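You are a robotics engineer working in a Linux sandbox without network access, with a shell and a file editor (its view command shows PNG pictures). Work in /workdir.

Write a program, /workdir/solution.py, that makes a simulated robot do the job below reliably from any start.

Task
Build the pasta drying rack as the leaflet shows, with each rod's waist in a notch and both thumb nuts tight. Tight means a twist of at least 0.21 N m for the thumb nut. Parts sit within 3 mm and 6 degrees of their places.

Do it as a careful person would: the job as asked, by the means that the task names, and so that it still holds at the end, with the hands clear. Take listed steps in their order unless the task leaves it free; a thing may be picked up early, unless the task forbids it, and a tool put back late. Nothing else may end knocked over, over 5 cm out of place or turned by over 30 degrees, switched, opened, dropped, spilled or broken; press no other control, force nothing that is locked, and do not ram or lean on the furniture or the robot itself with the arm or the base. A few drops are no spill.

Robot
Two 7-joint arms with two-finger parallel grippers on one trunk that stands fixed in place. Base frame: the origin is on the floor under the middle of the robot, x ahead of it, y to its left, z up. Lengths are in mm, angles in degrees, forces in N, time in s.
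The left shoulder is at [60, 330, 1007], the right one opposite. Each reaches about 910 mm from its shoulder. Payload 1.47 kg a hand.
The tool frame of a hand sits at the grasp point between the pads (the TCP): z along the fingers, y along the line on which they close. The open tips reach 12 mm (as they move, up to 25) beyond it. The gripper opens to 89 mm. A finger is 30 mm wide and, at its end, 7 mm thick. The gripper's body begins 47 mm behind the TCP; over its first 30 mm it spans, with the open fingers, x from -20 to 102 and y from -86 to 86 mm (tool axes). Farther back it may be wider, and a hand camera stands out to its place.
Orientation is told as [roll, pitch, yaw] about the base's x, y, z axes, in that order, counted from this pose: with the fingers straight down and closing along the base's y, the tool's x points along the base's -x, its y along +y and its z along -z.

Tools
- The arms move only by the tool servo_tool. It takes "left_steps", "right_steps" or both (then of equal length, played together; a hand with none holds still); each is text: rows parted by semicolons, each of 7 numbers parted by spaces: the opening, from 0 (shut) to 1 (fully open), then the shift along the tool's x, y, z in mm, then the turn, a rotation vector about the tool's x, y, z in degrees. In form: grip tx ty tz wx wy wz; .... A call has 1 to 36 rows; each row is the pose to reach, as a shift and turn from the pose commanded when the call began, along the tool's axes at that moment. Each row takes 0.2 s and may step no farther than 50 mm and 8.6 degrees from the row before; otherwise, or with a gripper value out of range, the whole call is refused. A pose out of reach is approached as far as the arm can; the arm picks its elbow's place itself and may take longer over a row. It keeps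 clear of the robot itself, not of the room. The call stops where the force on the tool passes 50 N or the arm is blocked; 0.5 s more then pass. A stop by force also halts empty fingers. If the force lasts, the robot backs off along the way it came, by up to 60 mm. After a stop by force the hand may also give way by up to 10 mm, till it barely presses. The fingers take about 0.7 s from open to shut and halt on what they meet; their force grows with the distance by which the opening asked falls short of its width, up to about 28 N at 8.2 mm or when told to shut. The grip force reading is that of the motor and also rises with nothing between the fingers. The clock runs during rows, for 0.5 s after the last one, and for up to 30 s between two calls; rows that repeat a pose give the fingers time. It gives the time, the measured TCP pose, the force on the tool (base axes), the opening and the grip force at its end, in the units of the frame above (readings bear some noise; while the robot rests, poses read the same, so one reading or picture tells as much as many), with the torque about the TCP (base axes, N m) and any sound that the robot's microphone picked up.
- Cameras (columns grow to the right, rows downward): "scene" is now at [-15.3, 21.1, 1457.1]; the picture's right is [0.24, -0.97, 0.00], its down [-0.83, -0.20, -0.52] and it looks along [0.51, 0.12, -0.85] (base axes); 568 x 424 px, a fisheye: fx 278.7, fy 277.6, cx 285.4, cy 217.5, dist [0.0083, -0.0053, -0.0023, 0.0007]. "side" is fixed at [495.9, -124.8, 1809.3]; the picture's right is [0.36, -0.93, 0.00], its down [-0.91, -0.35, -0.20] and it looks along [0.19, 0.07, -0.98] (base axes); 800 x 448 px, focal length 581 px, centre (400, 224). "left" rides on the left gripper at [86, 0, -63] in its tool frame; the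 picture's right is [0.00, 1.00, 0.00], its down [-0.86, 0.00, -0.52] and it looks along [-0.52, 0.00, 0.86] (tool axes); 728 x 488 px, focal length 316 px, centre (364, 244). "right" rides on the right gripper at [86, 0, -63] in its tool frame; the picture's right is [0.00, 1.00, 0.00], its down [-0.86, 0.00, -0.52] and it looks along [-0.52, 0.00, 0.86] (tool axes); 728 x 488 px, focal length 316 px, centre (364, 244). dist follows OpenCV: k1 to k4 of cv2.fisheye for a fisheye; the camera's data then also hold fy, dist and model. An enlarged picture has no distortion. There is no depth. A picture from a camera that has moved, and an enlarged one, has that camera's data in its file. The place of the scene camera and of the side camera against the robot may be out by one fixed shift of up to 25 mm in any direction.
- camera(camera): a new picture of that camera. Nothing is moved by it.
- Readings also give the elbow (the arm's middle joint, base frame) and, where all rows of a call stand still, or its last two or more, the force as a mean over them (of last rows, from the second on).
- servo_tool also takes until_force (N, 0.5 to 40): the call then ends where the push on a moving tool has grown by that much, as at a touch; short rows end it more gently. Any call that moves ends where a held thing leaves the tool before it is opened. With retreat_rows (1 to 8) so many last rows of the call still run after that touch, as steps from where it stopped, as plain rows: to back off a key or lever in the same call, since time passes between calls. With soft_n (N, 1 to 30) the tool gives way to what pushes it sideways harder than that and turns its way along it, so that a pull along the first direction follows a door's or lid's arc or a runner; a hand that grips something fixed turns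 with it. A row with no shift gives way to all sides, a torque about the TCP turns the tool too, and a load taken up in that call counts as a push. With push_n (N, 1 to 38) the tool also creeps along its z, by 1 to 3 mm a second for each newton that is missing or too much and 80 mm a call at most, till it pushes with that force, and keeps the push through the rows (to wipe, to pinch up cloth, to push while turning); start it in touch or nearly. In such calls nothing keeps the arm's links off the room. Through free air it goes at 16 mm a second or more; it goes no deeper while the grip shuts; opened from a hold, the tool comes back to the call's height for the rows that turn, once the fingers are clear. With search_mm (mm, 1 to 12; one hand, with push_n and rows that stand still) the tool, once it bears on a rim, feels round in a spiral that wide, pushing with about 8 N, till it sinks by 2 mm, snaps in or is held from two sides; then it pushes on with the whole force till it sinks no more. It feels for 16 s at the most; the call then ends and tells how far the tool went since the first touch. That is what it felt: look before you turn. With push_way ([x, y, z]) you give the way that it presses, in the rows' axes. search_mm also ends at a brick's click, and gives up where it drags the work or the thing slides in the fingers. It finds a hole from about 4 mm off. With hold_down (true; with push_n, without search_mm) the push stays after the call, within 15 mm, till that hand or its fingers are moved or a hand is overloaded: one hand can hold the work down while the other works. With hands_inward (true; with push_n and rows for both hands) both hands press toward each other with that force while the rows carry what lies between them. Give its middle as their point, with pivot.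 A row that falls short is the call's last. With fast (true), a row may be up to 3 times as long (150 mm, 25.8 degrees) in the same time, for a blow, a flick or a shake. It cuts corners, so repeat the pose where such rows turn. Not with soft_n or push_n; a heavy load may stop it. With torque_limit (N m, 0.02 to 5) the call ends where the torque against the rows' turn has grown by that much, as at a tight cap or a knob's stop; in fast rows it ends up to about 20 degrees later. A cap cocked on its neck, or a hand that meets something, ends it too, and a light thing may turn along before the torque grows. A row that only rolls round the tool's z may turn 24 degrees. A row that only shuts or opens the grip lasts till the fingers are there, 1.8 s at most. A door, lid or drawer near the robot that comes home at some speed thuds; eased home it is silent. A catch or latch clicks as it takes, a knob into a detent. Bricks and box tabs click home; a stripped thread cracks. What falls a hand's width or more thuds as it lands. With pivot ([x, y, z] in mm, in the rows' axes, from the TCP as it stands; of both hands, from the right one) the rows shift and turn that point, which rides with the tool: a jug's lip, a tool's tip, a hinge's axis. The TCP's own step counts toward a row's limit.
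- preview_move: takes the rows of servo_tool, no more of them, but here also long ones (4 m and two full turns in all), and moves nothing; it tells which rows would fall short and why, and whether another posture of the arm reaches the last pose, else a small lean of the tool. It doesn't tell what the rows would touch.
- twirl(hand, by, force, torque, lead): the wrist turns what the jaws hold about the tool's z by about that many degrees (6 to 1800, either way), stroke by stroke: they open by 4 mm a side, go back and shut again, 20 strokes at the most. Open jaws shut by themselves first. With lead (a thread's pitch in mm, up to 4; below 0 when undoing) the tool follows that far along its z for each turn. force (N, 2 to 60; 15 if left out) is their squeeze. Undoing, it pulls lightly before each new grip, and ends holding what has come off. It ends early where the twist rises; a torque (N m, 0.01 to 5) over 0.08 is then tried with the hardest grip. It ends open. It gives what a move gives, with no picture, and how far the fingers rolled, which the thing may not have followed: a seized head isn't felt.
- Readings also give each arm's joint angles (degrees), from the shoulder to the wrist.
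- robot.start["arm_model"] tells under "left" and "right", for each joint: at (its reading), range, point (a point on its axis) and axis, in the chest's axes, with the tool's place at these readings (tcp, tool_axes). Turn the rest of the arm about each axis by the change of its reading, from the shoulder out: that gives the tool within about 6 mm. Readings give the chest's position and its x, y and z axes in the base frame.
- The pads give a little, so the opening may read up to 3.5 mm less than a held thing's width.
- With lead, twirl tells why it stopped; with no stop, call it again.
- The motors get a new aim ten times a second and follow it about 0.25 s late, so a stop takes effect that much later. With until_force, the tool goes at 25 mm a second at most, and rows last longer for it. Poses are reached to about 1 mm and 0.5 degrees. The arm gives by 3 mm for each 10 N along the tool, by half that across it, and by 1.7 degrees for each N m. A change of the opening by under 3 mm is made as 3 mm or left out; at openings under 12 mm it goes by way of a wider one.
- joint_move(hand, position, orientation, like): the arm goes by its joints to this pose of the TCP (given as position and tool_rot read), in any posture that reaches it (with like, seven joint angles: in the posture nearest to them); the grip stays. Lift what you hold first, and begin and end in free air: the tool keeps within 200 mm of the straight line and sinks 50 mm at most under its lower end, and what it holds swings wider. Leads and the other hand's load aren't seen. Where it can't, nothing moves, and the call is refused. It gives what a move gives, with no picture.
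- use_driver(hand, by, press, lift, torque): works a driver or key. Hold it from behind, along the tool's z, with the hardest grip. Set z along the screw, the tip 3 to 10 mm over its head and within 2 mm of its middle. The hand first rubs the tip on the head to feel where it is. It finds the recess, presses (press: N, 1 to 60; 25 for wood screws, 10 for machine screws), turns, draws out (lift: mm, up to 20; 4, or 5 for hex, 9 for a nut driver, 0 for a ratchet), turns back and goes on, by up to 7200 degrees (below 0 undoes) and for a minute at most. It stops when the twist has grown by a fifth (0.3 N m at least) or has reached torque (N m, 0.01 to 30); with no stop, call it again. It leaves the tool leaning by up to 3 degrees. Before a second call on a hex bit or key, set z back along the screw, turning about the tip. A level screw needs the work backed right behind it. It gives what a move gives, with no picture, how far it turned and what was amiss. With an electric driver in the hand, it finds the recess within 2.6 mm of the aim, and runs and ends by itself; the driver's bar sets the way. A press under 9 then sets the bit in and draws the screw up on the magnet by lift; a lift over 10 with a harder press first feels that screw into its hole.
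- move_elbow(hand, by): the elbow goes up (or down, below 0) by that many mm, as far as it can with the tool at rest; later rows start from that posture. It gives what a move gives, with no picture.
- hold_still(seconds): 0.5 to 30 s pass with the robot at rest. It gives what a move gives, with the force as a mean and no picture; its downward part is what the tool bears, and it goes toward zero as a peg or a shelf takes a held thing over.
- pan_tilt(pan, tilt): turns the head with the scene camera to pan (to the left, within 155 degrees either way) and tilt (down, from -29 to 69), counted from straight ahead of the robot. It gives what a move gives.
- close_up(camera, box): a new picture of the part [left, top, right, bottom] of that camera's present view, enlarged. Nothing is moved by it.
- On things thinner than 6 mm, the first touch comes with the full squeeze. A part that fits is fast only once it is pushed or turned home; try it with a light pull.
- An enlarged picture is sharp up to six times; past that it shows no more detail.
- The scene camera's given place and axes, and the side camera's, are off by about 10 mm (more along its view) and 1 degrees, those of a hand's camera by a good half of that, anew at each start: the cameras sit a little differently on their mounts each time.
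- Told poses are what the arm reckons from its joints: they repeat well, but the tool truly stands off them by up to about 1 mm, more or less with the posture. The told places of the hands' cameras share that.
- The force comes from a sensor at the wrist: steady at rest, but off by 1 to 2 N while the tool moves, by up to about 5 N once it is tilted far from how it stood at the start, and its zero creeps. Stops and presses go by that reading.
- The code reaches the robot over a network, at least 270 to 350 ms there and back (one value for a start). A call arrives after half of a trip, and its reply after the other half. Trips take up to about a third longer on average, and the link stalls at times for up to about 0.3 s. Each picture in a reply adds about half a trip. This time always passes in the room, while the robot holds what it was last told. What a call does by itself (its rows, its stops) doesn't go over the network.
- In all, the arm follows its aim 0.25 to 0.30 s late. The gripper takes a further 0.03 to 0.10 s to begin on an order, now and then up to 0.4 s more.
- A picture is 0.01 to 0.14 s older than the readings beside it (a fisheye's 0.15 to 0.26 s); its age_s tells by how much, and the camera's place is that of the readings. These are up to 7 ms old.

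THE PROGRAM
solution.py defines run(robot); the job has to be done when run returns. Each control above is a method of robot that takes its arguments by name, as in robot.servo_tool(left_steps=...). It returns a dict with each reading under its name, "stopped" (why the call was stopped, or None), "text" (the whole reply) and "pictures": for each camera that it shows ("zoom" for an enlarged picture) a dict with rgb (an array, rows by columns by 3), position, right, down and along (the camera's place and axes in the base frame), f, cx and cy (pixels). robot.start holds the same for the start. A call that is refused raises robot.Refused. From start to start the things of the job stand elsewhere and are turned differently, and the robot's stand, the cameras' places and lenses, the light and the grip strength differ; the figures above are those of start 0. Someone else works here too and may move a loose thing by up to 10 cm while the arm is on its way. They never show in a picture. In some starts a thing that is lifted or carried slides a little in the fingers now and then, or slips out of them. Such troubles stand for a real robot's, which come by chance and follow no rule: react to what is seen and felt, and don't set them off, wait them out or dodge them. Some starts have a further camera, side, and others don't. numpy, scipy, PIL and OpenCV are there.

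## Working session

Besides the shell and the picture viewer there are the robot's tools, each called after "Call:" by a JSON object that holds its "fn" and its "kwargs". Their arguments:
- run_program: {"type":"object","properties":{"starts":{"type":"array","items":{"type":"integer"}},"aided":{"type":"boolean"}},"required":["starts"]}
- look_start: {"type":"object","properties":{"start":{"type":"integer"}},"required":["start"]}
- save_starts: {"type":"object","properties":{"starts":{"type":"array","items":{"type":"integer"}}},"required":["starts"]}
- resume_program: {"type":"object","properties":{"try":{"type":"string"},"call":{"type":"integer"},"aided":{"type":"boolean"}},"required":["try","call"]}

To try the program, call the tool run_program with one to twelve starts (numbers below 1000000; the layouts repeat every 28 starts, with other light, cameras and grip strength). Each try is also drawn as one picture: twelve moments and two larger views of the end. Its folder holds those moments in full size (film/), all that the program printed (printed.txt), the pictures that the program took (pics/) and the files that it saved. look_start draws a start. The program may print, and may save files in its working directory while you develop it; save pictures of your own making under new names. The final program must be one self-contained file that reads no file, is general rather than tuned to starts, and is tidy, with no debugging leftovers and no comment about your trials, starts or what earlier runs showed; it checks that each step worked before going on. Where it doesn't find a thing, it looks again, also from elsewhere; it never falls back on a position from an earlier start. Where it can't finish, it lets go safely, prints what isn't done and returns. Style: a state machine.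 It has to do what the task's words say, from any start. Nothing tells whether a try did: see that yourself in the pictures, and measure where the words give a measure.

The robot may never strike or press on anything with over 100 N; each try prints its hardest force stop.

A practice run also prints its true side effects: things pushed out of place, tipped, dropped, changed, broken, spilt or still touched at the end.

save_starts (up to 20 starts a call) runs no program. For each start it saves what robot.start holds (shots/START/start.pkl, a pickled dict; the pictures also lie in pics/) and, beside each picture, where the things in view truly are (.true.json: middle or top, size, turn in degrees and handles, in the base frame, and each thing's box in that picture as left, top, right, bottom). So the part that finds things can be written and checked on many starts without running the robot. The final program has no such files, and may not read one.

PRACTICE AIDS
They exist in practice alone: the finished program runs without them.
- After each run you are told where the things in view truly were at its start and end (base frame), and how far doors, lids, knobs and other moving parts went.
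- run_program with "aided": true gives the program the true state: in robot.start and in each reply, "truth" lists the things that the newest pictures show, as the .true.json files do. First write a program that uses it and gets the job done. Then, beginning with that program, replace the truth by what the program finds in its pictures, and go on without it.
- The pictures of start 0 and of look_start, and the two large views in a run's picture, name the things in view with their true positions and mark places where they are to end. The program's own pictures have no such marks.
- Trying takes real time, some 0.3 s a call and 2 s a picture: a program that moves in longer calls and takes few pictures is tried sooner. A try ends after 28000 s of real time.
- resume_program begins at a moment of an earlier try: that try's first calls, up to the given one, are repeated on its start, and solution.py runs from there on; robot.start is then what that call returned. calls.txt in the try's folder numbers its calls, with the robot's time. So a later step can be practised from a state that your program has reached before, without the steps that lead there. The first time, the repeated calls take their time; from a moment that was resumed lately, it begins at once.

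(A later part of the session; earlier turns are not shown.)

```bash
cd /workdir && cat src/f_plan.py
```

```text
# ================================================================ planning

HOVER, NEAR = 75.0, 30.0    # how far back along the tool a hand looks at a part before it takes it
LIFT = 30.0
NUT_RUN = 6.0               # how far a nut runs down its stud


def bar_grasp(width, lean, along, over):
    """The tool's pose on a long part, with the lowest corner of its fingertips so far beyond the part's axis."""
    rise = FINGER_HALF * abs(np.sin(np.radians(lean))) - over
    return aimed((along, 0, rise), 0, lean) @ shift(-fingertip(width) * Z)


def nut_grasp(lean, aside, depth, skew=0):
    """The tool's pose on a nut whose middle lies so far aside on the pads and so deep between them."""
    return aimed((0, 0, 0), 0, lean) @ turn(X, skew) @ shift((-aside, 0, depth - fingertip(27)))


class Handling:
    """How a kind of part is gripped and put in.

    Each grasp comes with a cost. The fitting ones keep the part's joint in the camera's view; the rough ones
    only serve to lay it down anew. The part is lowered into its seat from entry above it until it bears so hard.
    """

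    def __init__(self, width, opening, release, entry, force, fitting, rough):
        self.width, self.opening, self.release, self.entry, self.force = width, opening, release, entry, force
        self.grasps, self.costs = map(np.array, zip(*fitting, *rough))
        self.fitting = np.arange(len(self.grasps)) < len(fitting)


def rough_grasps(width, over, alongs, ends=(0,)):
    return [(turn(Z, end) @ bar_grasp(width, lean, along, over), 0.3 + abs(lean) / 150 + abs(along) / 150)
            for end, lean, along in product(ends, (-25, 0, 20, 35, 50), alongs)]


def rough_nut_grasps():
    pads = ((0, 4), (0, 7), (-7, 4), (7, 4), (-12, 3), (12, 3), (-10, 7), (10, 7))
    square = [(nut_grasp(lean, aside, depth), 0.3 + abs(aside) / 40 + (7 - depth) / 30)
              for lean, (aside, depth) in product(range(-165, 181, 15), pads)]
    skewed = [(nut_grasp(up + lean, aside, depth, skew), 1.0 + abs(skew) / 30 + abs(aside) / 40)
              for (up, depth), lean, aside, skew in product(((0, 1), (180, -2)), (-20, 0, 20), (-7, 0, 7),
                                                            (-20, -12, 12, 20))]
    return square + skewed


HANDLING = {
    POST: Handling(22, 38, 44, 34, 6,
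                   [(bar_grasp(22, lean, along, over), abs(lean) / 40 + abs(along - 10) / 60 + (11 - over) / 20)
                    for lean, along, over in product((-20, -10, 0, 10), (-10, 10, 35), (11, 8))],
                   rough_grasps(22, 7, (-50, 0, 50), (0, 180))),
    BEAM: Handling(30, 44, 46, 50, 5,
                   [(bar_grasp(30, lean, 36 - lean, over), abs(lean - 10) / 50 + (7 - over) / 20)
                    for lean, over in product((0, 10, 20, 30), (7, 4))],
                   rough_grasps(30, 5, (-60, 0, 60))),
    ROD: Handling(11.5, 23, 18.5, 22, 2.5,
                  [(bar_grasp(11.5, lean, along, over), abs(lean - 20) / 50 + abs(along + 45) / 60 + (8 - over) / 15)
                   for lean, along, over in product((10, 20, 30), (-55, -45, -36), (8, 6, 4))],
                  rough_grasps(11.5, 4, (-95, -45, 45, 95))),
    RAIL: Handling(26, 40, 42, 30, 5,
                   [(bar_grasp(26, lean, 36 - lean, 3), abs(lean - 10) / 50) for lean in (0, 10, 20, 30)],
                   rough_grasps(26, 3, (-60, 0, 60))),
    NUT: Handling(27, 39, 39, 12, 3, [(nut_grasp(0, 0, 5.8), 0)], rough_nut_grasps()),
}


def ways_to_lie(thing):
    """For each way that a part may be laid on a spot: its pose there, and the poses from which it settles into it.

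    A nut that is upside down is turned over by way of its rim.
    """
    shape, upright = thing.shape, thing.pose[2, 2]
    if shape is not NUT:
        ways = turn(Z, np.arange(0, 360 if shape is POST else 180, 30)) @ shift(shape.half[2] * Z)
        return [(way, [way]) for way in ways]
    yaws, flat, upside_down = turn(Z, np.arange(0, 360, 45)), shift(10 * Z), shift(6 * Z) @ turn(Y, 180)
    on_rim, nearly_on_rim = shift(14 * Z) @ turn(Y, 90), shift(14.8 * Z) @ turn(Y, 100)
    ways = [(flat, [flat, *(yaws @ shift(12.5 * Z) @ turn(Y, 25))] if upright < 0.95 else [flat])]
    ways += [(yaw @ on_rim, [yaw @ on_rim, yaw @ nearly_on_rim]) for yaw in yaws if upright < 0.5]
    return ways + [(upside_down, [upside_down])] * int(upright < -0.5)


class Move:
    """A part for an arm to take by a grasp, and to bring to a slot or else to lay down at a pose."""

    def __init__(self, arm, thing, grasp, slot=None, pose=None):
        self.arm, self.thing, self.grasp, self.slot, self.pose = arm, thing, grasp, slot, pose
        self.handling = HANDLING[thing.shape]


class Planner:
    def __init__(self, world, arms):
        self.world, self.arms = world, arms

    def start_of(self, slot):
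        """Where a slot's part is when the hand has put it in."""
        return raised(self.world.seat(slot), NUT_RUN if slot.shape is NUT else 0.0)

    # ---- grasps

    def holds_at(self, arm, thing, pose, grasps, seating=False, slack=0.0):
        """For each grasp, the cost and the tool pose of the best way to hold a part that is at a pose."""
        handling, obstacles = HANDLING[thing.shape], self.world.obstacles(thing)
        opening, lift = (handling.release, handling.entry) if seating else (handling.opening, LIFT)
        tools = pose @ thing.shape.symmetries @ grasps[:, None]
        costs = np.where(tools[..., 2, 2] < (0.3 if seating else -0.3), 0.0, np.inf)
        for back, up, gap in ((0, 0, 0.5), (NEAR if seating else HOVER, 0, 4), (NEAR / 2, 0, 0.5), (0, lift, 0.5)):
            probes, live = raised(backed(tools, back), up), np.isfinite(costs)
            costs[live] += arm.strain(probes[live], 1 + slack / 25) / 3
            live = np.isfinite(costs)
            if live.any():
                room = arm.clearance(probes[live], obstacles, opening) - gap
                costs[live] += np.where(room < -slack, np.inf, 0.2 * ramp(room, 3, 0))
        if thing.shape is ROD:
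            costs += np.abs(tools[..., 2, 1])
        best = np.arange(len(grasps)), costs.argmin(1)
        return costs[best], tools[best]

    def tool_at(self, move, pose=None):
        """The tool's pose for a move: to take its part at a pose, or else to bring it to its end as it is held."""
        grasp, seating = move.grasp, False
        if pose is None:
            grasp, seating = inverse(move.arm.hold), move.slot is not None
            pose = self.start_of(move.slot) if seating else move.pose
        costs, tools = self.holds_at(move.arm, move.thing, pose, grasp[None], seating, slack=2.0)
        if not np.isfinite(costs[0]):
            raise Setback(f"the hand has no room or reach for the {move.thing.shape.name}")
        return tools[0]

    def access(self, thing, pose, wanted, seating=False):
        """The costs of holding a part at a pose, by arm and grasp, for the wanted ones of them."""
        costs, grasps = np.full(wanted.shape, np.inf), HANDLING[thing.shape].grasps
        for row, arm, chosen in zip(costs, self.arms, wanted):
            if chosen.any():
                row[chosen] = self.holds_at(arm, thing, pose, grasps[chosen], seating)[0]
        return costs

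    def pickup(self, thing, wanted):
        """The costs of taking a part from where it lies. An arm that is already at work comes cheaper."""
        above = thing.shape.boxes.grown(-2).at(raised(thing.pose, np.array([8.0, 20.0])))
        buried = above.gap(boxes_of(other for other in self.world.loose if other is not thing)) < 0
        waiting = np.array([[0.3 * arm.is_parked()] for arm in self.arms])
        return self.access(thing, thing.pose, wanted & (not buried)) + waiting

    # ---- places to lay a part down

    def spots(self, thing):
        """Free, level places for a part, well apart: each as the ways in which the part can lie there."""
        world = self.world
        points = np.array(list(product(np.arange(560, 800, 20.0), np.arange(-700, 450, 20.0), [0])))
        points = points[world.room_at(points) > 30]
        points[:, 2] = world.ground(points)
        crowd = boxes_of(other for other in world.loose if other is not thing) + world.rack_zone()
        room = Boxes(shift(points), np.ones_like(points)).gaps(crowd.grown(25))
        worth = room + np.minimum(world.room_at(points), 70) / 2 - np.abs(points[:, 0] - 640) / 8
        points = list(points[np.argsort(-worth)][np.sort(-worth) < 0])
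        on_rail = [carry(rail.pose, np.array([x, 0, RAIL.half[2]])) for rail in world.built(RAIL) for x in (-45, 45)]
        taken, spots = [], []
        for point in on_rail * (thing.shape is NUT) + points:
            if len(taken) < 14 and all(length(point - other) > 85 for other in taken):
                ways = [(shift(point) @ rest, shift(point) @ np.array(releases))
                        for rest, releases in ways_to_lie(thing)]
                if point[2] > TABLE_TOP + 100:
                    ways = [(ways[0][0], ways[0][1][:1])]
                else:
                    ways = [way for way in ways if self.can_lie(thing.shape, way[0], crowd)]
                taken += [point] * bool(ways)
                spots += ways
        return spots

    def can_lie(self, shape, pose, crowd):
        world, boxes = self.world, shape.boxes.at(pose)
        outline = carry(pose, np.array(list(product(np.linspace(-1, 1, 41), (-1, 0, 1), (-1, 1)))) * (shape.half + 6))
        ground = world.ground(outline)
        level = np.ptp(ground) < 1 and abs(ground[0] - boxes.corners()[..., 2].min()) < 1
        return level and world.room_at(outline).min() > 8 and boxes.gap(crowd) > 20

    # ---- moves

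    def choose(self, thing, costs, slot=None, poses=None):
        arm, grasp = np.unravel_index(np.argmin(costs), costs.shape)
        if not np.isfinite(costs[arm, grasp]):
            return None
        pose = None if slot else poses[arm, grasp]
        return Move(self.arms[arm], thing, HANDLING[thing.shape].grasps[grasp], slot, pose)

    def by_way_of(self, thing, spots, wanted):
        """The least costs, by arm and grasp, of laying a part down on a spot and going on from there."""
        best, poses = np.full(wanted.shape, np.inf), np.zeros(wanted.shape + (4, 4))
        for onward, releases in spots:
            for index, release in enumerate(releases):
                costs = self.access(thing, release, wanted) + HANDLING[thing.shape].costs + onward
                costs += 0.5 * bool(index) + 1.5 * (release[2, 3] > TABLE_TOP + 100)
                poses[costs < best] = release
                best = np.minimum(best, costs)
        return best, poses

    def restage(self, thing, to_go):
        """The first of up to four moves that lay a part down anew, till it can be held by a grasp in to_go."""
        everything = np.ones(to_go.shape, bool)
        here, spots = self.pickup(thing, everything), self.spots(thing)
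        for _ in range(4 if np.isfinite(here).any() else 0):
            onward = [(self.access(thing, rest, np.isfinite(to_go)) + to_go).min() for rest, _ in spots]
            useful = [(onward[i] + 1, spots[i][1]) for i in np.argsort(onward)[:24] if np.isfinite(onward[i])]
            costs, poses = self.by_way_of(thing, useful, np.isfinite(here))
            if np.isfinite(costs).any():
                return self.choose(thing, here + costs, poses=poses)
            to_go = self.by_way_of(thing, useful, everything)[0]
        return None

    def fitting_costs(self, thing, slot=None):
        handling = HANDLING[thing.shape]
        wanted = np.tile(handling.fitting, (len(self.arms), 1))
        if slot is None:
            return np.where(wanted, handling.costs, np.inf)
        return self.access(thing, self.start_of(slot), wanted, seating=True) + handling.costs

    def direct(self, thing, slot):
        to_go = self.fitting_costs(thing, slot)
        return self.choose(thing, self.pickup(thing, np.isfinite(to_go)) + to_go, slot)

    def fill(self, slots):
        """The next move toward filling the first of these slots, with the part farthest to the right if it can."""
        things = sorted((t for t in self.world.loose if t.shape is slots[0].shape), key=lambda t: t.pose[1, 3])
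        moves = chain((self.direct(thing, slots[0]) for thing in things),
                      (self.restage(thing, self.fitting_costs(thing, slots[0])) for thing in things))
        return next(filter(None, moves), None)

    def clear(self, zone):
        """The next move that takes a loose part out of a zone."""
        things = [thing for thing in self.world.loose if thing.boxes().gap(zone) < 0]
        return next(filter(None, (self.restage(thing, self.fitting_costs(thing)) for thing in things)), None)

    def lay_down(self, arm):
        """A move that lays down what an arm holds, as it holds it."""
        thing, grasp = arm.held, inverse(arm.hold)
        poses = [releases[0] for _, releases in self.spots(thing)]
        costs = [self.holds_at(arm, thing, pose, grasp[None])[0][0] + length(place(pose) - place(thing.pose)) / 400
                 for pose in poses]
        if not np.isfinite(costs).any():
            return None
        return Move(arm, thing, grasp, pose=poses[int(np.argmin(costs))])

    # ---- drawing the base within reach

    def base_track(self):
        """The poses by which the base slides to its berth, keeping as clear of the boards as it can."""
        base, boards = self.world.base, boxes_of(self.world.boards)
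        yaw, shares = bearing(axis(base.pose, 0)), np.linspace(0, 1, 21)
        best, track = -np.inf, None
        for aside, turned in product(range(-25, 26, 5), range(-8, 9, 2)):
            way = np.array([BERTH - base.pose[0, 3], aside, 0])
            poses = shift(place(base.pose) + np.outer(shares, way)) @ turn(Z, yaw + shares * turned)
            gaps = BASE.boxes.at(poses).gaps(boards)
            worth = (np.minimum(gaps, 8).mean() + min(gaps.min(), 8)
                     - abs(aside) / 12 - abs(turned) / 5 - abs(yaw + turned - 90) / 4)
            if worth > best:
                best, track = worth, poses
        return track

    def hook(self):
        """The arm, and its poses along the track, with the backs of its open fingers behind the base's far edge."""
        edges = self.base_track() @ frame(-Y, Z, (0, -BASE.half[1], BASE.half[2] + 2))
        obstacles, best, choice = self.world.obstacles(self.world.base), np.inf, None
        for arm, first, last in product(self.arms, range(26, 55, 4), range(14, 39, 4)):
            tools = edges @ turn(Y, -np.linspace(first, last, len(edges))) @ POINTING_DOWN @ shift((15, 0, 2))
            cost = arm.strain(tools).max() + abs(first - last) / 100
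            if cost < best and arm.clearance(tools[:2], obstacles, FULL_OPENING).min() > 3:
                best, choice = cost, (arm, tools)
        if not choice:
            raise Setback("no hand reaches behind the base")
        return choice
```

```bash
cd /workdir && cat src/g_job.py; cat suffix.py build.sh dev.py
```

```text
# ================================================================ the job

MOST_SETBACKS = 8       # in a row, with no part added between them
TWIST = 0.3             # N m
STUD_PITCH = 1.0

# The rounds of a survey: for each arm, the spots that its camera looks down from, with the hand's heading.
SURVEY = ({"right": ((620, -620, 0), (680, -400, 0), (620, -180, 0)), "left": ((620, 300, 0), (680, 60, 0))},
          {"right": ((700, -700, -20), (560, -480, -30), (720, -290, 20), (520, -260, 40)),
           "left": ((700, 380, 20), (700, 150, -20), (520, 60, -40))})


class Job:
    """The state machine. Each state does one step, checks it, and returns the next state."""

    def __init__(self, robot):
        link, self.world = Link(robot), World()
        self.arms = right, left = Arm(link, self.world, "right"), Arm(link, self.world, "left")
        right.other, left.other = left, right
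        self.planner = Planner(self.world, self.arms)
        self.move = None
        self.setbacks = self.most_done = 0

    def run(self):
        state = self.start
        while state:
            try:
                state = state()
            except Setback as setback:
                print(f"Setback in {state.__name__}: {setback}.")
                self.setbacks += 1
                state = self.recover if self.setbacks < MOST_SETBACKS else self.finish

    # ---- states

    def start(self):
        for arm in self.arms:
            arm.unwind()
        return self.survey

    def survey(self):
        """Looks the table over, and again from other spots if something is not found."""
        views = []
        for spots in SURVEY:
            for arm in sorted(self.arms, key=Arm.is_parked):
                views += arm.scan(spots[arm.side])
            if self.world.read(views):
                break
        if not self.world.base:
            raise Setback("the base is not in view")
        return self.choose

    def choose(self):
        world, slots = self.world, self.world.open_slots()
        done = sum(slot.done() for slot in world.slots)
        if done > self.most_done:
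            self.most_done, self.setbacks = done, 0
        if not slots:
            return self.inspect
        self.move = self.planner.clear(world.rack_zone())
        if not self.move and not world.is_berthed() and not world.built():
            return self.draw_base
        self.move = self.move or self.planner.fill(slots)
        if not self.move:
            raise Setback(f"there is no part in view and in reach for the {slots[0]}")
        return self.pick

    def draw_base(self):
        """Hooks the base by its far edge and slides it to where the hands can reach over the rack."""
        base = self.world.base
        arm, _ = self.planner.hook()
        self.sight_rack(arm, BASE)
        arm, tools = self.planner.hook()
        beyond = shift(14 * unit(place(tools[0]) - place(tools[-1]))) @ tools[0]
        arm.travel(raised(beyond, 45))
        arm.set_opening(FULL_OPENING)
        if arm.feel(beyond, 5) > 3:
            raise Setback("something is in the way behind the base")
        arm.go(tools[0], 5)
        arm.follow(tools[1:])
        base.pose = self.planner.base_track()[-1]
        arm.go(shift((15, 0, 0)) @ arm.pose())
        arm.go(raised(arm.pose(), 50))
        self.sight_rack(arm, BASE)
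        if not self.world.is_berthed():
            raise Setback("the base did not come along")
        return self.choose

    def pick(self):
        """Looks at the part from close by, takes it and lifts it."""
        move = self.move
        arm, thing = move.arm, move.thing
        tool = self.planner.tool_at(move, thing.pose)
        arm.travel(backed(tool, HOVER))
        arm.set_opening(move.handling.opening)
        views = []
        for back in (HOVER, NEAR):
            arm.go(backed(tool, back))
            views.append(arm.look())
            if locate(views, thing, self.world.others(thing), 6.0) < SURE:
                raise Setback(f"the {thing.shape.name} is not where it was seen")
            tools = thing.pose @ thing.shape.symmetries @ move.grasp
            tool = tools[np.argmin(length(rotation_vector(inverse(tool) @ tools)))]
        arm.go_exactly(backed(tool, NEAR - 4))
        if arm.feel(tool, 4) > 2.5:
            raise Setback(f"the fingers met something on their way to the {thing.shape.name}")
        thing.pose = tool @ inverse(move.grasp)
        arm.close_on(thing, move.handling.width)
        arm.go(raised(arm.pose(), LIFT), 10)
        return self.insert if move.slot else self.set_down

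    def insert(self):
        """Brings the part over its seat, aims it by sight and lowers it in."""
        move, planner = self.move, self.planner
        arm, slot, handling = move.arm, move.slot, move.handling
        self.sight_seat(arm, slot, raised(planner.tool_at(move), handling.entry))
        for _ in range(3):
            self.hover(move, handling.entry)
            tool = planner.tool_at(move)
            arm.go_exactly(raised(tool, handling.entry - 4))
            arm.feel(raised(tool, -4), handling.force)
            if slot.shape is not ROD and arm.height_over(tool) > handling.entry / 3:
                arm.search(2 * handling.force)
                arm.feel(raised(arm.pose(), -4 - arm.height_over(tool)), handling.force)
            arm.check_hold(arm.look())
            if self.world.sits(slot, arm.held.pose, planner.start_of(slot)):
                return self.tighten if slot.shape is NUT else self.release
            arm.go(raised(arm.pose(), handling.entry + 2 - arm.height_over(tool)), 8)
            self.sight_seat(arm, slot, arm.pose())
        raise Setback(f"the {slot} does not go into its seat")

    def release(self):
        """Lets go of a part in its seat, and sees that it stays there."""
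        move = self.move
        self.world.put_in(move.slot, move.thing)
        move.arm.set_opening(move.handling.release)
        move.arm.withdraw()
        if not self.world.holds(move.slot, [move.arm.look()]):
            raise Setback(f"the {move.slot} is not in its seat")
        return self.choose

    def tighten(self):
        """Runs the nut down its stud till the twist is reached, and checks how far it has come."""
        arm, slot = self.move.arm, self.move.slot
        seated = self.world.seat(slot) @ inverse(arm.hold)
        self.world.put_in(slot, self.move.thing)
        slot.thing.pose = self.world.seat(slot)
        for _ in range(6):
            slot.tight = arm.twirl(1440, TWIST, STUD_PITCH)
            if slot.tight or arm.height_over(seated) < -4:
                break
        slot.tight = slot.tight and arm.height_over(seated) < 3
        if not slot.tight:
            raise Setback(f"the {slot} did not run down tight")
        arm.withdraw()
        return self.choose

    def set_down(self):
        """Lays the part down at the chosen pose, and sees where it has settled."""
        move = self.move
        arm, thing = move.arm, move.thing
        self.hover(move, LIFT)
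        tool = self.planner.tool_at(move)
        arm.go(raised(tool, 12))
        if arm.feel(raised(tool, -4), 3) > 10:
            raise Setback(f"something is in the way of the {thing.shape.name}")
        arm.set_opening(move.handling.opening)
        arm.withdraw()
        views = arm.look_at(carry(thing.pose, thing.shape.core), 170, 2, ignoring=[thing])
        if (locate_nut if thing.shape is NUT else locate)(views, thing, self.world.others(thing)) < SURE:
            raise Setback(f"the {thing.shape.name} is not where it was laid down")
        return self.choose

    def inspect(self):
        """Looks the finished rack over."""
        arm = min(self.arms, key=Arm.is_parked)
        views = self.sight_rack(arm, RAIL)
        for slot in self.world.slots:
            if slot.shape in (ROD, RAIL, NUT) and not self.world.holds(slot, views):
                raise Setback(f"the {slot} is not in its seat")
        return self.finish

    def recover(self):
        """Frees the hands, laying down what they hold, so that the table can be surveyed anew."""
        for arm in self.arms:
            arm.back_off()
            if arm.held:
                self.move = self.planner.lay_down(arm) if self.setbacks < MOST_SETBACKS - 2 else None
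                if self.move:
                    return self.set_down
                arm.let_go()
        return self.survey

    def finish(self):
        for arm in self.arms:
            for step in (arm.back_off, arm.let_go, arm.park):
                with suppress(Setback):
                    step()
        left = [str(slot) for slot in self.world.slots if not slot.done()]
        print(f"Not done: {', '.join(left)}." if left else "The rack is built and both thumb nuts are tight.")

    # ---- steps that several states share

    def hover(self, move, height):
        """Holds the part so high over where it is to go, allowing for any slide in the fingers."""
        arm = move.arm
        arm.travel(raised(self.planner.tool_at(move), height))
        for _ in range(3):
            arm.check_hold(arm.look())
            goal = raised(self.planner.tool_at(move), height)
            if arm.is_at(goal, 3, 1.5):
                return
            arm.travel(goal)
        raise Setback(f"the {move.thing.shape.name} keeps sliding in the fingers")

    def sight_rack(self, arm, shape):
        """Looks at the base or the rail from above, and takes the rack's pose from that."""
        thing = self.world.base if shape is BASE else self.world.built(shape)[0]
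        views = arm.look_at(carry(thing.pose, np.outer((-140, 0, 140), X) + shape.half[2] * Z), 260, 2, ignoring=[thing])
        self.world.place_rack(views, [thing], 20)
        return views

    def sight_seat(self, arm, slot, tool):
        """Looks, with the part in hand, at what is to bear it."""
        world, views = self.world, []
        bearers = world.bearers(slot)
        for points in world.marks(slot):
            views += arm.look_at(points, 130, 1 if slot.shape is ROD else 2, tool, bearers)
        world.place_rack(views, bearers, 6)


def run(robot):
    Job(robot).run()


# ======== DEV ONLY
import pickle, time, os, traceback
_LOG = open('log.txt', 'w'); _J = [None]; _N = [0]; _T = {}
def log(*a):
    print(*a, file=_LOG, flush=True)
def _pp(T): return '%s x%s z%s' % (place(T).round(1), axis(T, 0).round(3), axis(T, 2).round(3))
np.set_printoptions(suppress=True, linewidth=200)
_call = Link.call
def _logged(self, control, **k):
    t0 = time.time(); r = _call(self, control, **k); _N[0] += 1
    side = k.get('hand') or k.get('camera') or ('left' if 'left_steps' in k else 'right')
    if control == 'preview_move':
        if 'every row' not in r['text']: log('  #%d preview' % _N[0], r['text'][:300].replace('\n', ' '))
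    elif control not in ('camera', 'hold_still'):
        rows = k.get(side + '_steps', '').count(';') + 1
        extra = [l for l in r['text'].split('\n') if not l.startswith(('left_', 'right_', 'chest', 'head', 'time'))] if control == 'twirl' or 'search_mm' in k else ''
        log('  #%d %s %s n%d' % (_N[0], control[:5], side[0], rows), {a: b for a, b in k.items() if a in ('until_force', 'push_n')} or '', r[side + '_position'], r[side + '_tool_rot'], 'F', r[side + '_force'], 'w', r[side + '_gripper_width'], 'j', np.round(r[side + '_joint angles']).astype(int), 't', r['time_s'], r['stopped'] or '', r.get('sound') or '', extra)
    if r.get('truth'):
        T = r['truth']; _T['t'] = T if isinstance(T, list) else T['things']
    return r
Link.call = _logged
_SHAPES = {s.name: s for s in (BASE, POST, BEAM, RAIL, ROD, NUT, FRAME_BOARD, ROD_BOARD, STUD_END)}
def _th(t): return t and (t.shape.name, t.pose.copy())
def _state(job):
    w = job.world
    return dict(base=_th(w.base), boards=[_th(t) for t in w.boards], loose=[_th(t) for t in w.loose], slots=[(_th(s.thing), s.tight) for s in w.slots],
                arms=[dict(mount=a.mount, white=a.white, opening=a.opening, held=w.loose.index(a.held) if a.held in w.loose else None, hold=a.hold, held_width=a.held_width) for a in job.arms],
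                readings={k: v for k, v in job.arms[0].link.readings.items() if k not in ('pictures', 'truth')}, call=_N[0], done=job.most_done)
_picture = Arm.picture
def _saved(self):
    p = _picture(self); n = _N[0]
    pickle.dump(dict(pic=dict(p, rgb=cv2.imencode('.jpg', p['rgb'][..., ::-1], [1, 97])[1]), side=self.side, state=_state(_J[0]), truth=_T.get('t')), open('v%04d.pkl' % n, 'wb'))
    log('  #%d picture %s' % (n, self.side)); return p
Arm.picture = _saved
def _wrap(cls, name, after):
    f = getattr(cls, name)
    def g(self, *a, **k):
        before = after(self, a, None, None); r = None
        try:
            r = f(self, *a, **k); return r
        finally:
            after(self, a, r, (before,))
    setattr(cls, name, g)
def _d(a, b):
    m = inverse(a) @ b; return '%s %s' % (place(m).round(1), rotation_vector(m).round(1))
def _hold(self, a, r, b):
    if b is None: return self.hold.copy()
    log('    hold change', _d(b[0], self.hold), 'like %.2f' % likeness([a[0]], self.held, self.world.others(self.held)))
_wrap(Arm, 'check_hold', _hold)
def _rack(self, a, r, b):
    if b is None: return [t.pose.copy() for t in self.rack()]
    log('    rack', [(t.shape.name, (place(t.pose) - place(p)).round(1).tolist()) for t, p in zip(self.rack()[:4], b[0])], 'like', [round(likeness(a[0], t, self.others(t)), 2) for t in a[1]], 'base', place(self.base.pose).round(1), bearing(axis(self.base.pose, 0)).round(2),
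        'tips', [carry(t.pose, STUD_TIP * X).round(1) for t in self.built(POST)])
_wrap(World, 'place_rack', _rack)
def _sits(self, a, r, b):
    if b: seat = self.seat(a[0]) if len(a) < 3 else a[2]; log('    sits', a[0], r, (place(a[1]) - place(seat)).round(1), angle_between(axis(a[1], 2 if a[0].shape is NUT else 0), axis(seat, 2 if a[0].shape is NUT else 0)).round(1))
_wrap(World, 'sits', _sits)
def _holds(self, a, r, b):
    if b: log('    holds', a[0], r, 'like %.2f' % likeness(a[1], a[0].thing, self.others(a[0].thing)))
_wrap(World, 'holds', _holds)
def _read(self, a, r, b):
    if b:
        for t in [self.base] * bool(self.base) + self.boards + self.loose: log('    ', t.shape.name, _pp(t.pose), 'like %.2f' % likeness(a[0], t, self.others(t)))
_wrap(World, 'read', _read)
_locate = locate
def locate(views, thing, others, reach=10.0):
    p = thing.pose; r = _locate(views, thing, others, reach)
    if _J[0] and _J[0].move and thing is _J[0].move.thing: log('    locate', thing.shape.name, (place(thing.pose) - place(p)).round(1), _pp(thing.pose), 'like %.2f' % r)
    return r
def _restore(job, st, big):
    w = job.world; mk = lambda t: t and Thing(_SHAPES[t[0]], t[1])
    w.base, w.boards, w.loose = mk(st['base']), [mk(t) for t in st['boards']], [mk(t) for t in st['loose']]
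    for s, (t, tight) in zip(w.slots, st['slots']): s.thing, s.tight = mk(t), tight
    for a, d in zip(job.arms, st['arms']):
        a.mount, a.white, a.opening, a.hold, a.held_width = d['mount'], d['white'], d['opening'], d['hold'], d['held_width']
        a.held = None if d['held'] is None else w.loose[d['held']]
    job.arms[0].link.readings = st['readings']; _N[0] = st['call']; job.most_done = st['done']
    if big: w.outline, w.room = big
def run(robot):
    job = _J[0] = Job.__new__(Job); first = None
    resume = RESUME and pickle.load(open(RESUME, 'rb'))
    if resume: robot.start.update({k: v for k, v in resume['state']['readings'].items() if k not in robot.start})
    job.__init__(robot)
    if resume: _restore(job, resume['state'], pickle.load(open(os.path.dirname(RESUME) + '/room.pkl', 'rb'))); first = resume['name']
    t0 = time.time()
    for name in ('start', 'survey', 'choose', 'draw_base', 'pick', 'insert', 'release', 'tighten', 'set_down', 'inspect', 'recover', 'finish'):
        def make(name, f):
            def g():
                m = job.move
                log('== %s call %d real %.0f' % (name, _N[0], time.time() - t0), '%s %s -> %s g%s' % (m.arm.side, m.thing.shape.name, m.slot or _pp(m.pose), np.argmin(np.abs(m.handling.grasps - m.grasp).sum((1, 2)))) if name == 'pick' else '')
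                if name in ('choose', 'survey', 'recover', 'inspect'):
                    pickle.dump(dict(name=name, state=_state(job)), open('s%04d.pkl' % _N[0], 'wb'))
                    pickle.dump((job.world.outline, job.world.room), open('room.pkl', 'wb'))
                if STOP and STOP(job, name): return None
                try: return f()
                except Setback as e: log('!! SETBACK', e); raise
            g.__name__ = name; return g
        setattr(job, name, make(name, getattr(job, name)))
    if first: job.start = getattr(job, first)
    try: job.run()
    except Exception:
        log(traceback.format_exc()); print(traceback.format_exc()[-900:])
    print('calls', _N[0], 'real %.0f' % (time.time() - t0))
#!/bin/bash
# build.sh [final] | build.sh dev [RESUME_PKL] [STOP_LAMBDA]
cd /workdir
cat src/[a-h]_*.py > solution.py
if [ "$1" = dev ]; then
  cat suffix.py >> solution.py
  if [ -n "$2" ]; then echo "RESUME = '/workdir/$2'" >> solution.py; else echo "RESUME = None" >> solution.py; fi
  echo "STOP = ${3:-None}" >> solution.py
fi
python3 -c "import ast;ast.parse(open('solution.py').read())" && wc -l solution.py
import pickle,sys,glob,time,json
for f in sorted(glob.glob('/workdir/src/[a-h]_*.py')): exec(compile(open(f).read(),f,'exec'))
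def told_pose(read,h):
    T=shift(read[h+'_position']);T[:3,:3]=Rotation.from_euler('xyz',read[h+'_tool_rot'],degrees=True).as_matrix();return T@np.diag([-1.,1.,-1.,1.])
SH={'pasta rack base':BASE,'square post':POST,'notched beam':BEAM,'clamp rail':RAIL,'drying rod':ROD,'thumb nut':NUT,'rack rod board':ROD_BOARD,'rack frame board':FRAME_BOARD}
def truth_pose(t):
    yaw=t['yaw']+(90 if t['name'] in('square post','drying rod','rack rod board','rack frame board') else 0)
    T=shift(t['centre'])@turn(Z,yaw)
    if 'board' in t['name']:T[2,3]=746
    if t['name']=='thumb nut':T[2,3]+=2
    return T@shift((-20,0,0)) if t['name']=='square post' else T
def overlay(v,things,others=None,k=1):
    im=cv2.resize(np.clip(v.image,0,255).astype(np.uint8)[...,::-1],None,fx=k,fy=k,interpolation=cv2.INTER_CUBIC)
    for t in things:
        o=boxes_of(x for x in (things if others is None else others) if x is not t)
        e=EdgeEvidence(v,t.shape,t.pose,o,0)
        if e.count:
            for p,g in zip(e.pixels,e.pull(np.zeros(e.count),.9)[1]): cv2.circle(im,tuple(((p+.5)*k).astype(int)),max(1,k//2),(0,255,0) if g>.5 else (0,0,255),-1)
    return im
def grid(ims,cols):
    ims=list(ims);ims+=[np.zeros_like(ims[0])]*(-len(ims)%cols)
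    return np.vstack([np.hstack(ims[i:i+cols]) for i in range(0,len(ims),cols)])
def pp(T): return '%s x%s z%s'%(place(T).round(1),axis(T,0).round(3),axis(T,2).round(3))
np.set_printoptions(suppress=True,linewidth=200)
def truth_world(n):
    T={}
    for f in glob.glob(f'/workdir/shots/{n}/pics/*.true.json'):
        for t in json.load(open(f))['things']:T[t['name'],tuple(t['centre'])]=t
    W=World()
    for t in T.values():
        s=SH.get(t['name'])
        if s is BASE:
            P=truth_pose(t);W.base=Thing(BASE,P@turn(Z,0 if P[1,0]>0 else 180))
        elif s in (POST,BEAM,RAIL,ROD): W.loose.append(Thing(s,truth_pose(t)))
        elif s is NUT:
            P=shift(t['centre'])@turn(Z,-90)@turn(Y,t['tilt'])@shift((0,0,2));W.loose.append(Thing(s,tidied(NUT,P)))
    b=[t for t in W.loose if t.shape is BEAM][0].pose;rods=[t.pose for t in W.loose if t.shape is ROD]
    f=b@shift((0,-104,0));f[2,3]=746;r=rods[0].copy();r[:3,3]=np.mean([place(x) for x in rods],0);r[2,3]=746
    W.boards=[Thing(FRAME_BOARD,f),Thing(ROD_BOARD,r)]
    P=Chart.POINTS;W.room=np.maximum(np.minimum(np.minimum(P[...,0]-528,900-P[...,0]),np.minimum(P[...,1]-f[1,3]+330,r[1,3]+190-P[...,1])),0).astype(np.float32)
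    return W
class FakeLink:
    def __init__(s):
        s.readings={'chest position':[0,0,1007]}
    def put(s,arm,T,j7=None):
        s.readings[arm.side+'_position']=place(T).copy();s.readings[arm.side+'_tool_rot']=Rotation.from_matrix((T@TOLD_ZERO)[:3,:3]).as_euler('xyz',degrees=True)
        s.readings[arm.side+'_joint angles']=arm.mirror*np.r_[0,0,0,0,0,30,Posture(arm.shoulder,T[None]).roll[0]];s.readings.setdefault(arm.side+'_gripper_width',40.)
def fake_arms(W):
    L=FakeLink();A=[Arm(L,W,s) for s in('right','left')];A[0].other,A[1].other=A[1],A[0]
    for a in A:L.put(a,a.homes()[0])
    return L,A
```

```bash
cd /workdir; grep -nE "^==|^!!|hold change|locate|sits" runs/011_start2/log.txt | cut -c1-170
```

```text
1:== start call 0 real 0 
4:== survey call 2 real 6 
33:== choose call 24 real 45 
34:== draw_base call 24 real 45 
46:!! SETBACK the right arm was stopped: stopped in row 2 (right hand): the held thing left the tool; the commanded pose is now the measured one
47:== recover call 40 real 82 
49:== survey call 41 real 84 
78:== choose call 63 real 122 
79:== draw_base call 63 real 122 
92:!! SETBACK the right arm was stopped: stopped in row 3 (right hand): the held thing left the tool; the commanded pose is now the measured one
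93:== recover call 80 real 159 
94:== survey call 80 real 159 
123:== choose call 102 real 193 
124:== draw_base call 102 real 193 
142:!! SETBACK the base did not come along
143:== recover call 127 real 236 
144:== survey call 127 real 236 
173:== choose call 149 real 273 
174:== draw_base call 149 real 273 
192:== choose call 174 real 313 
193:== pick call 174 real 313 right post -> left post g16
198:    locate post [ 0.5 -0.3  0.1] [ 691.3 -530.6  772. ] x[ 0.999 -0.042  0.   ] z[-0.  0.  1.] like 0.95
201:    locate post [-0.  -0.   0.5] [ 691.2 -530.7  772.5] x[ 0.999 -0.041  0.   ] z[-0. -0.  1.] like 0.92
208:== insert call 189 real 333 
219:    hold change [0. 0. 0.] [-0.  0.  0.] like 0.08
220:!! SETBACK the post does not show in the fingers as it should
221:== recover call 204 real 369 
223:== set_down call 205 real 374 
227:    hold change [ 0.1  0.2 -0.5] [-0.1  0.1 -0. ] like 0.83
236:    locate post [-0.1 -1.4  1.3] [ 759.8 -220.8  753.1] x[ 0. -1.  0.] z[-0.  0.  1.] like 0.98
237:== choose call 222 real 406 
238:== pick call 222 real 407 right post -> left post g2
242:    locate post [-0.3  0.6 -1.1] [ 759.5 -220.2  752.1] x[ 0.001 -1.     0.   ] z[0. 0. 1.] like 0.87
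245:    locate post [ 0.1  0.4 -0.2] [ 759.6 -219.8  751.9] x[ 0.001 -1.     0.   ] z[-0.  0.  1.] like 0.85
252:== insert call 236 real 423 
266:    hold change [0. 0. 0.] [ 0.  0. -0.] like 0.02
267:!! SETBACK the post does not show in the fingers as it should
268:== recover call 255 real 461 
270:== set_down call 256 real 468 
274:    hold change [ 0.  -0.2  0.7] [ 0.   0.4 -0.2] like 0.75
283:    locate post [-0.4 -0.3 -0.6] [ 760.2 -219.8  752.4] x[-0.001 -1.     0.   ] z[-0.  0.  1.] like 0.96
284:== choose call 273 real 501 
285:== pick call 273 real 501 right post -> left post g2
289:    locate post [ 0.3  0.2 -0.2] [ 760.4 -219.6  752.2] x[-0.001 -1.     0.   ] z[0. 0. 1.] like 0.88
292:    locate post [ 0.   0.  -0.2] [ 760.5 -219.6  752. ] x[ 0. -1.  0.] z[0. 0. 1.] like 0.86
299:== insert call 287 real 518 
313:    hold change [-0.  0.  0.] [ 0.  0. -0.] like 0.04
314:!! SETBACK the post does not show in the fingers as it should
315:== recover call 306 real 561 
321:== survey call 312 real 581 
351:== choose call 335 real 624 
352:== pick call 335 real 626 right post -> [ 640. -700.  751.] x[-1.  0.  0.] z[0. 0. 1.] g15
358:    locate post [ 0.9 -1.4 -0.6] [ 689.4 -580.6  772.7] x[ 0.999 -0.041  0.   ] z[-0. -0.  1.] like 0.99
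361:    locate post [-0.1  0.1 -0.1] [ 689.3 -580.5  772.6] x[ 0.999 -0.041  0.   ] z[-0. -0.  1.] like 0.96
368:== set_down call 352 real 657 
372:    hold change [-0.  -0.4 -1. ] [ 0.1 -0.4  0.1] like 0.95
381:    locate post [-1.1 -0.   0.9] [ 639.  -700.   752.7] x[-1.     0.007  0.   ] z[ 0. -0.  1.] like 0.98
382:== choose call 369 real 692 
383:== pick call 369 real 692 right post -> left post g2
387:    locate post [ 0.7 -0.  -0.6] [ 639.6 -700.   752.1] x[-1.     0.007  0.   ] z[0. 0. 1.] like 0.94
390:    locate post [ 0.1  0.  -0.1] [ 639.8 -700.   751.9] x[-1.     0.006  0.   ] z[ 0. -0.  1.] like 0.92
394:!! SETBACK the right arm does not reach its aim
395:== recover call 380 real 702 
398:== survey call 382 real 705 
434:== choose call 412 real 756 
435:== pick call 412 real 756 right post -> left post g3
442:    locate post [ -6.9  -9.5 -30.2] [ 507.5 -601.2  726.3] x[-0.018  0.996 -0.091] z[0.206 0.092 0.974] like 0.67
445:    locate post [-0.6  2.  -3.3] [ 506.9 -599.2  722.9] x[-0.008  1.    -0.024] z[0.216 0.026 0.976] like 0.63
449:!! SETBACK the right arm does not reach its aim
450:== finish call 427 real 789 
```

```bash
cd /workdir && sed -n '174,222p' runs/011_start2/log.txt | cut -c1-230; ls runs/011_start2 | head -100 | tr '\n' ' '
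```

```text
== draw_base call 149 real 273 
  #151 servo l n15  [419.1, 539.3, 1060.0] [-0.2, 14.9, -160.1] F [0.5, -0.7, -0.4] w 88.9 j [-17 -25 -12 130  -3  60  -8] t 270.3   
  #153 servo r n12  [566.6, -175.6, 936.6] [0.1, 15.0, 160.0] F [-0.4, 0.2, -0.1] w 88.9 j [-46  15  70 118 -32  50  62] t 274.2   
  #155 picture right
  #157 servo r n4  [634.2, -269.1, 905.3] [0.2, 15.0, 160.2] F [-0.5, -0.2, -0.4] w 88.9 j [-44  27  58 110 -42  49  55] t 278.0   
  #159 picture right
    rack [('base', [0.0, -0.3, -0.7])] like [0.96] base [ 614.2 -200.1  754.2] 84.34 tips []
  #161 servo r n5  [714.9, -215.8, 821.1] [0.5, 26.0, 174.7] F [-0.1, -0.3, -0.2] w 88.9 j [-26  45  44  99 -67  36  61] t 282.1   
  #162 servo r n12 {'until_force': 5} [716.0, -214.7, 776.3] [-0.1, 26.1, 174.5] F [0.0, -0.3, 0.1] w 88.9 j [-23  49  39  98 -72  32  65] t 285.3   
  #163 servo r n4  [702.9, -209.1, 774.7] [0.0, 26.0, 174.0] F [0.0, -0.2, -0.2] w 88.9 j [-22  47  39 100 -73  31  68] t 287.0   
  #164 servo r n21  [695.9, -204.5, 778.9] [-0.5, 22.7, 177.5] F [7.3, -1.0, 4.4] w 88.9 j [-25  48  42 101 -68  33  59] t 292.0   
  #165 servo r n2  [706.4, -202.5, 774.3] [0.0, 22.2, 178.4] F [-0.1, -0.5, 0.1] w 88.9 j [-24  50  42  97 -66  34  57] t 293.3   
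  #166 servo r n3  [706.4, -202.4, 824.2] [0.0, 22.2, 178.4] F [-0.3, -0.2, -0.1] w 88.9 j [-27  46  47  98 -62  39  53] t 294.7   
  #168 servo r n7  [530.3, -193.8, 927.7] [-0.1, 22.0, 178.5] F [-0.2, -0.2, 0.0] w 88.9 j [-88  17 107 135 -42  36  50] t 297.3   
  #170 picture right
  #172 servo r n4  [630.1, -134.1, 908.6] [0.0, 22.2, 178.4] F [0.0, -0.1, 0.2] w 88.9 j [-30  29  57 110 -51  42  56] t 301.2   
  #174 picture right
    rack [('base', [6.2, 0.5, -0.0])] like [0.97] base [ 608.2 -199.6  754.2] 85.75 tips []
== choose call 174 real 313 
== pick call 174 real 313 right post -> left post g16
  #176 servo r n12  [725.2, -532.3, 859.6] [-0.1, -0.1, 177.5] F [-0.2, -0.4, 0.1] w 88.9 j [-37  62  46  50 -40  80   0] t 306.6   
  #177 servo r n2  [725.4, -532.0, 860.1] [0.0, 0.0, 177.6] F [-0.3, -0.3, 0.0] w 38.4 j [-37  62  46  50 -40  80   0] t 308.2   
  #178 servo r n2  [725.4, -531.9, 861.3] [0.0, 0.0, 177.6] F [-0.2, -0.1, 0.1] w 38.4 j [-37  62  46  50 -40  80   0] t 309.5   
  #180 picture right
    locate post [ 0.5 -0.3  0.1] [ 691.3 -530.6  772. ] x[ 0.999 -0.042  0.   ] z[-0.  0.  1.] like 0.95
  #181 servo r n3  [726.5, -531.9, 816.2] [0.0, -0.1, 177.6] F [-0.1, -0.2, 0.2] w 38.4 j [-37  65  44  53 -41  75   1] t 312.8   
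  #183 picture right
    locate post [-0.  -0.   0.5] [ 691.2 -530.7  772.5] x[ 0.999 -0.041  0.   ] z[-0. -0.  1.] like 0.92
  #184 servo r n2  [726.2, -532.5, 812.2] [0.0, 0.0, 177.5] F [-0.2, -0.1, -0.2] w 38.4 j [-37  65  44  54 -41  74   1] t 315.9   
  #185 servo r n2  [726.3, -531.4, 813.0] [0.0, 0.0, 178.1] F [-0.2, -0.1, -0.1] w 38.4 j [-37  65  44  54 -41  74   1] t 317.1   
  #186 servo r n2  [726.1, -532.5, 811.7] [0.0, 0.0, 177.6] F [-0.5, -0.5, 0.3] w 38.4 j [-37  65  44  54 -41  74   1] t 318.4   
  #187 servo r n7 {'until_force': 4} [726.7, -532.0, 786.6] [0.0, 0.0, 177.6] F [-0.1, -0.1, 0.3] w 38.4 j [-37  67  43  54 -41  72   1] t 320.6   
  #188 servo r n2  [726.7, -531.8, 786.7] [0.0, 0.0, 177.6] F [-0.5, -0.2, 0.8] w 22.0 j [-37  67  43  55 -41  71   1] t 322.2   
  #189 servo r n4  [726.2, -532.3, 816.7] [-0.1, 0.0, 177.6] F [-0.4, -0.2, -0.6] w 22.0 j [-37  64  43  54 -40  74   1] t 324.0   
== insert call 189 real 333 
  #191 servo r n19  [667.5, -206.8, 843.3] [12.1, 4.0, -84.1] F [0.8, -0.3, -0.9] w 22.0 j [-41  52  66  99 -58  53 -51] t 329.1   
  #192 servo r n4  [655.1, -147.5, 827.8] [14.8, -0.1, -66.2] F [-0.2, -0.2, -1.3] w 22.0 j [-36  55  66 101 -64  51 -60] t 331.5   
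  #194 picture right
  #196 servo r n15  [628.1, -77.9, 860.7] [-1.1, 14.7, -160.2] F [0.0, -0.5, -0.6] w 22.0 j [-24  42  57 102 -49  46  34] t 337.5   
  #197 servo r n8  [616.2, -46.4, 841.6] [-11.0, 10.9, 157.9] F [0.0, 0.0, -0.9] w 22.0 j [-14  40  48 103 -46  41  77] t 340.0   
  #199 picture right
    rack [('base', [-0.3, 0.3, 0.1])] like [0.91] base [ 607.9 -199.3  754.3] 85.82 tips []
  #201 servo r n23  [616.0, -88.1, 972.3] [-49.7, 67.1, -147.8] F [0.1, -0.5, -0.1] w 22.0 j [-59  99  94 111 -42  39 -40] t 347.6   
  #202 servo r n9  [615.9, -95.4, 917.0] [61.8, 89.6, -32.6] F [0.4, -0.5, -0.1] w 22.0 j [-61 104  86 110 -16  36 -89] t 350.2   
  #204 picture right
    hold change [0. 0. 0.] [-0.  0.  0.] like 0.08
!! SETBACK the post does not show in the fingers as it should
== recover call 204 real 369 
  #205 servo r n7  [615.9, -95.1, 962.4] [62.2, 89.6, -32.1] F [0.6, -0.6, -0.1] w 22.0 j [-60 101  89 112 -15  35 -85] t 354.4   
calls.txt film film.png log.txt pics printed.txt room.pkl s0002.pkl s0024.pkl s0040.pkl s0041.pkl s0063.pkl s0080.pkl s0102.pkl s0127.pkl s0149.pkl s0174.pkl s0204.pkl s0222.pkl s0255.pkl s0273.pkl s0306.pkl s0312.pkl s0335.pkl s0369.pkl s0380.pkl s0382.pkl s0412.pkl solution.py v0006.pkl v0010.pkl v0014.pkl v0020.pkl v0024.pkl v0030.pkl v0034.pkl v0045.pkl v0049.pkl v0053.pkl v0059.pkl v0063.pkl v0069.pkl v0073.pkl v0084.pkl v0088.pkl v0092.pkl v0098.pkl v0102.pkl v0108.pkl v0112.pkl v0123.pkl v0127.pkl v0131.pkl v0135.pkl v0139.pkl v0145.pkl v0149.pkl v0155.pkl v0159.pkl v0170.pkl v0174.pkl v0180.pkl v0183.pkl v0194.pkl v0199.pkl v0204.pkl v0210.pkl v0218.pkl v0222.pkl v0227.pkl v0230.pkl v0247.pkl v0251.pkl v0255.pkl v0261.pkl v0269.pkl v0273.pkl v0278.pkl v0281.pkl v0298.pkl v0302.pkl v0306.pkl v0317.pkl v0321.pkl v0325.pkl v0331.pkl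 v0335.pkl v0343.pkl v0346.pkl v0357.pkl v0365.pkl v0369.pkl v0374.pkl v0377.pkl v0394.pkl v0398.pkl v0402.pkl v0408.pkl v0412.pkl v0421.pkl 
```

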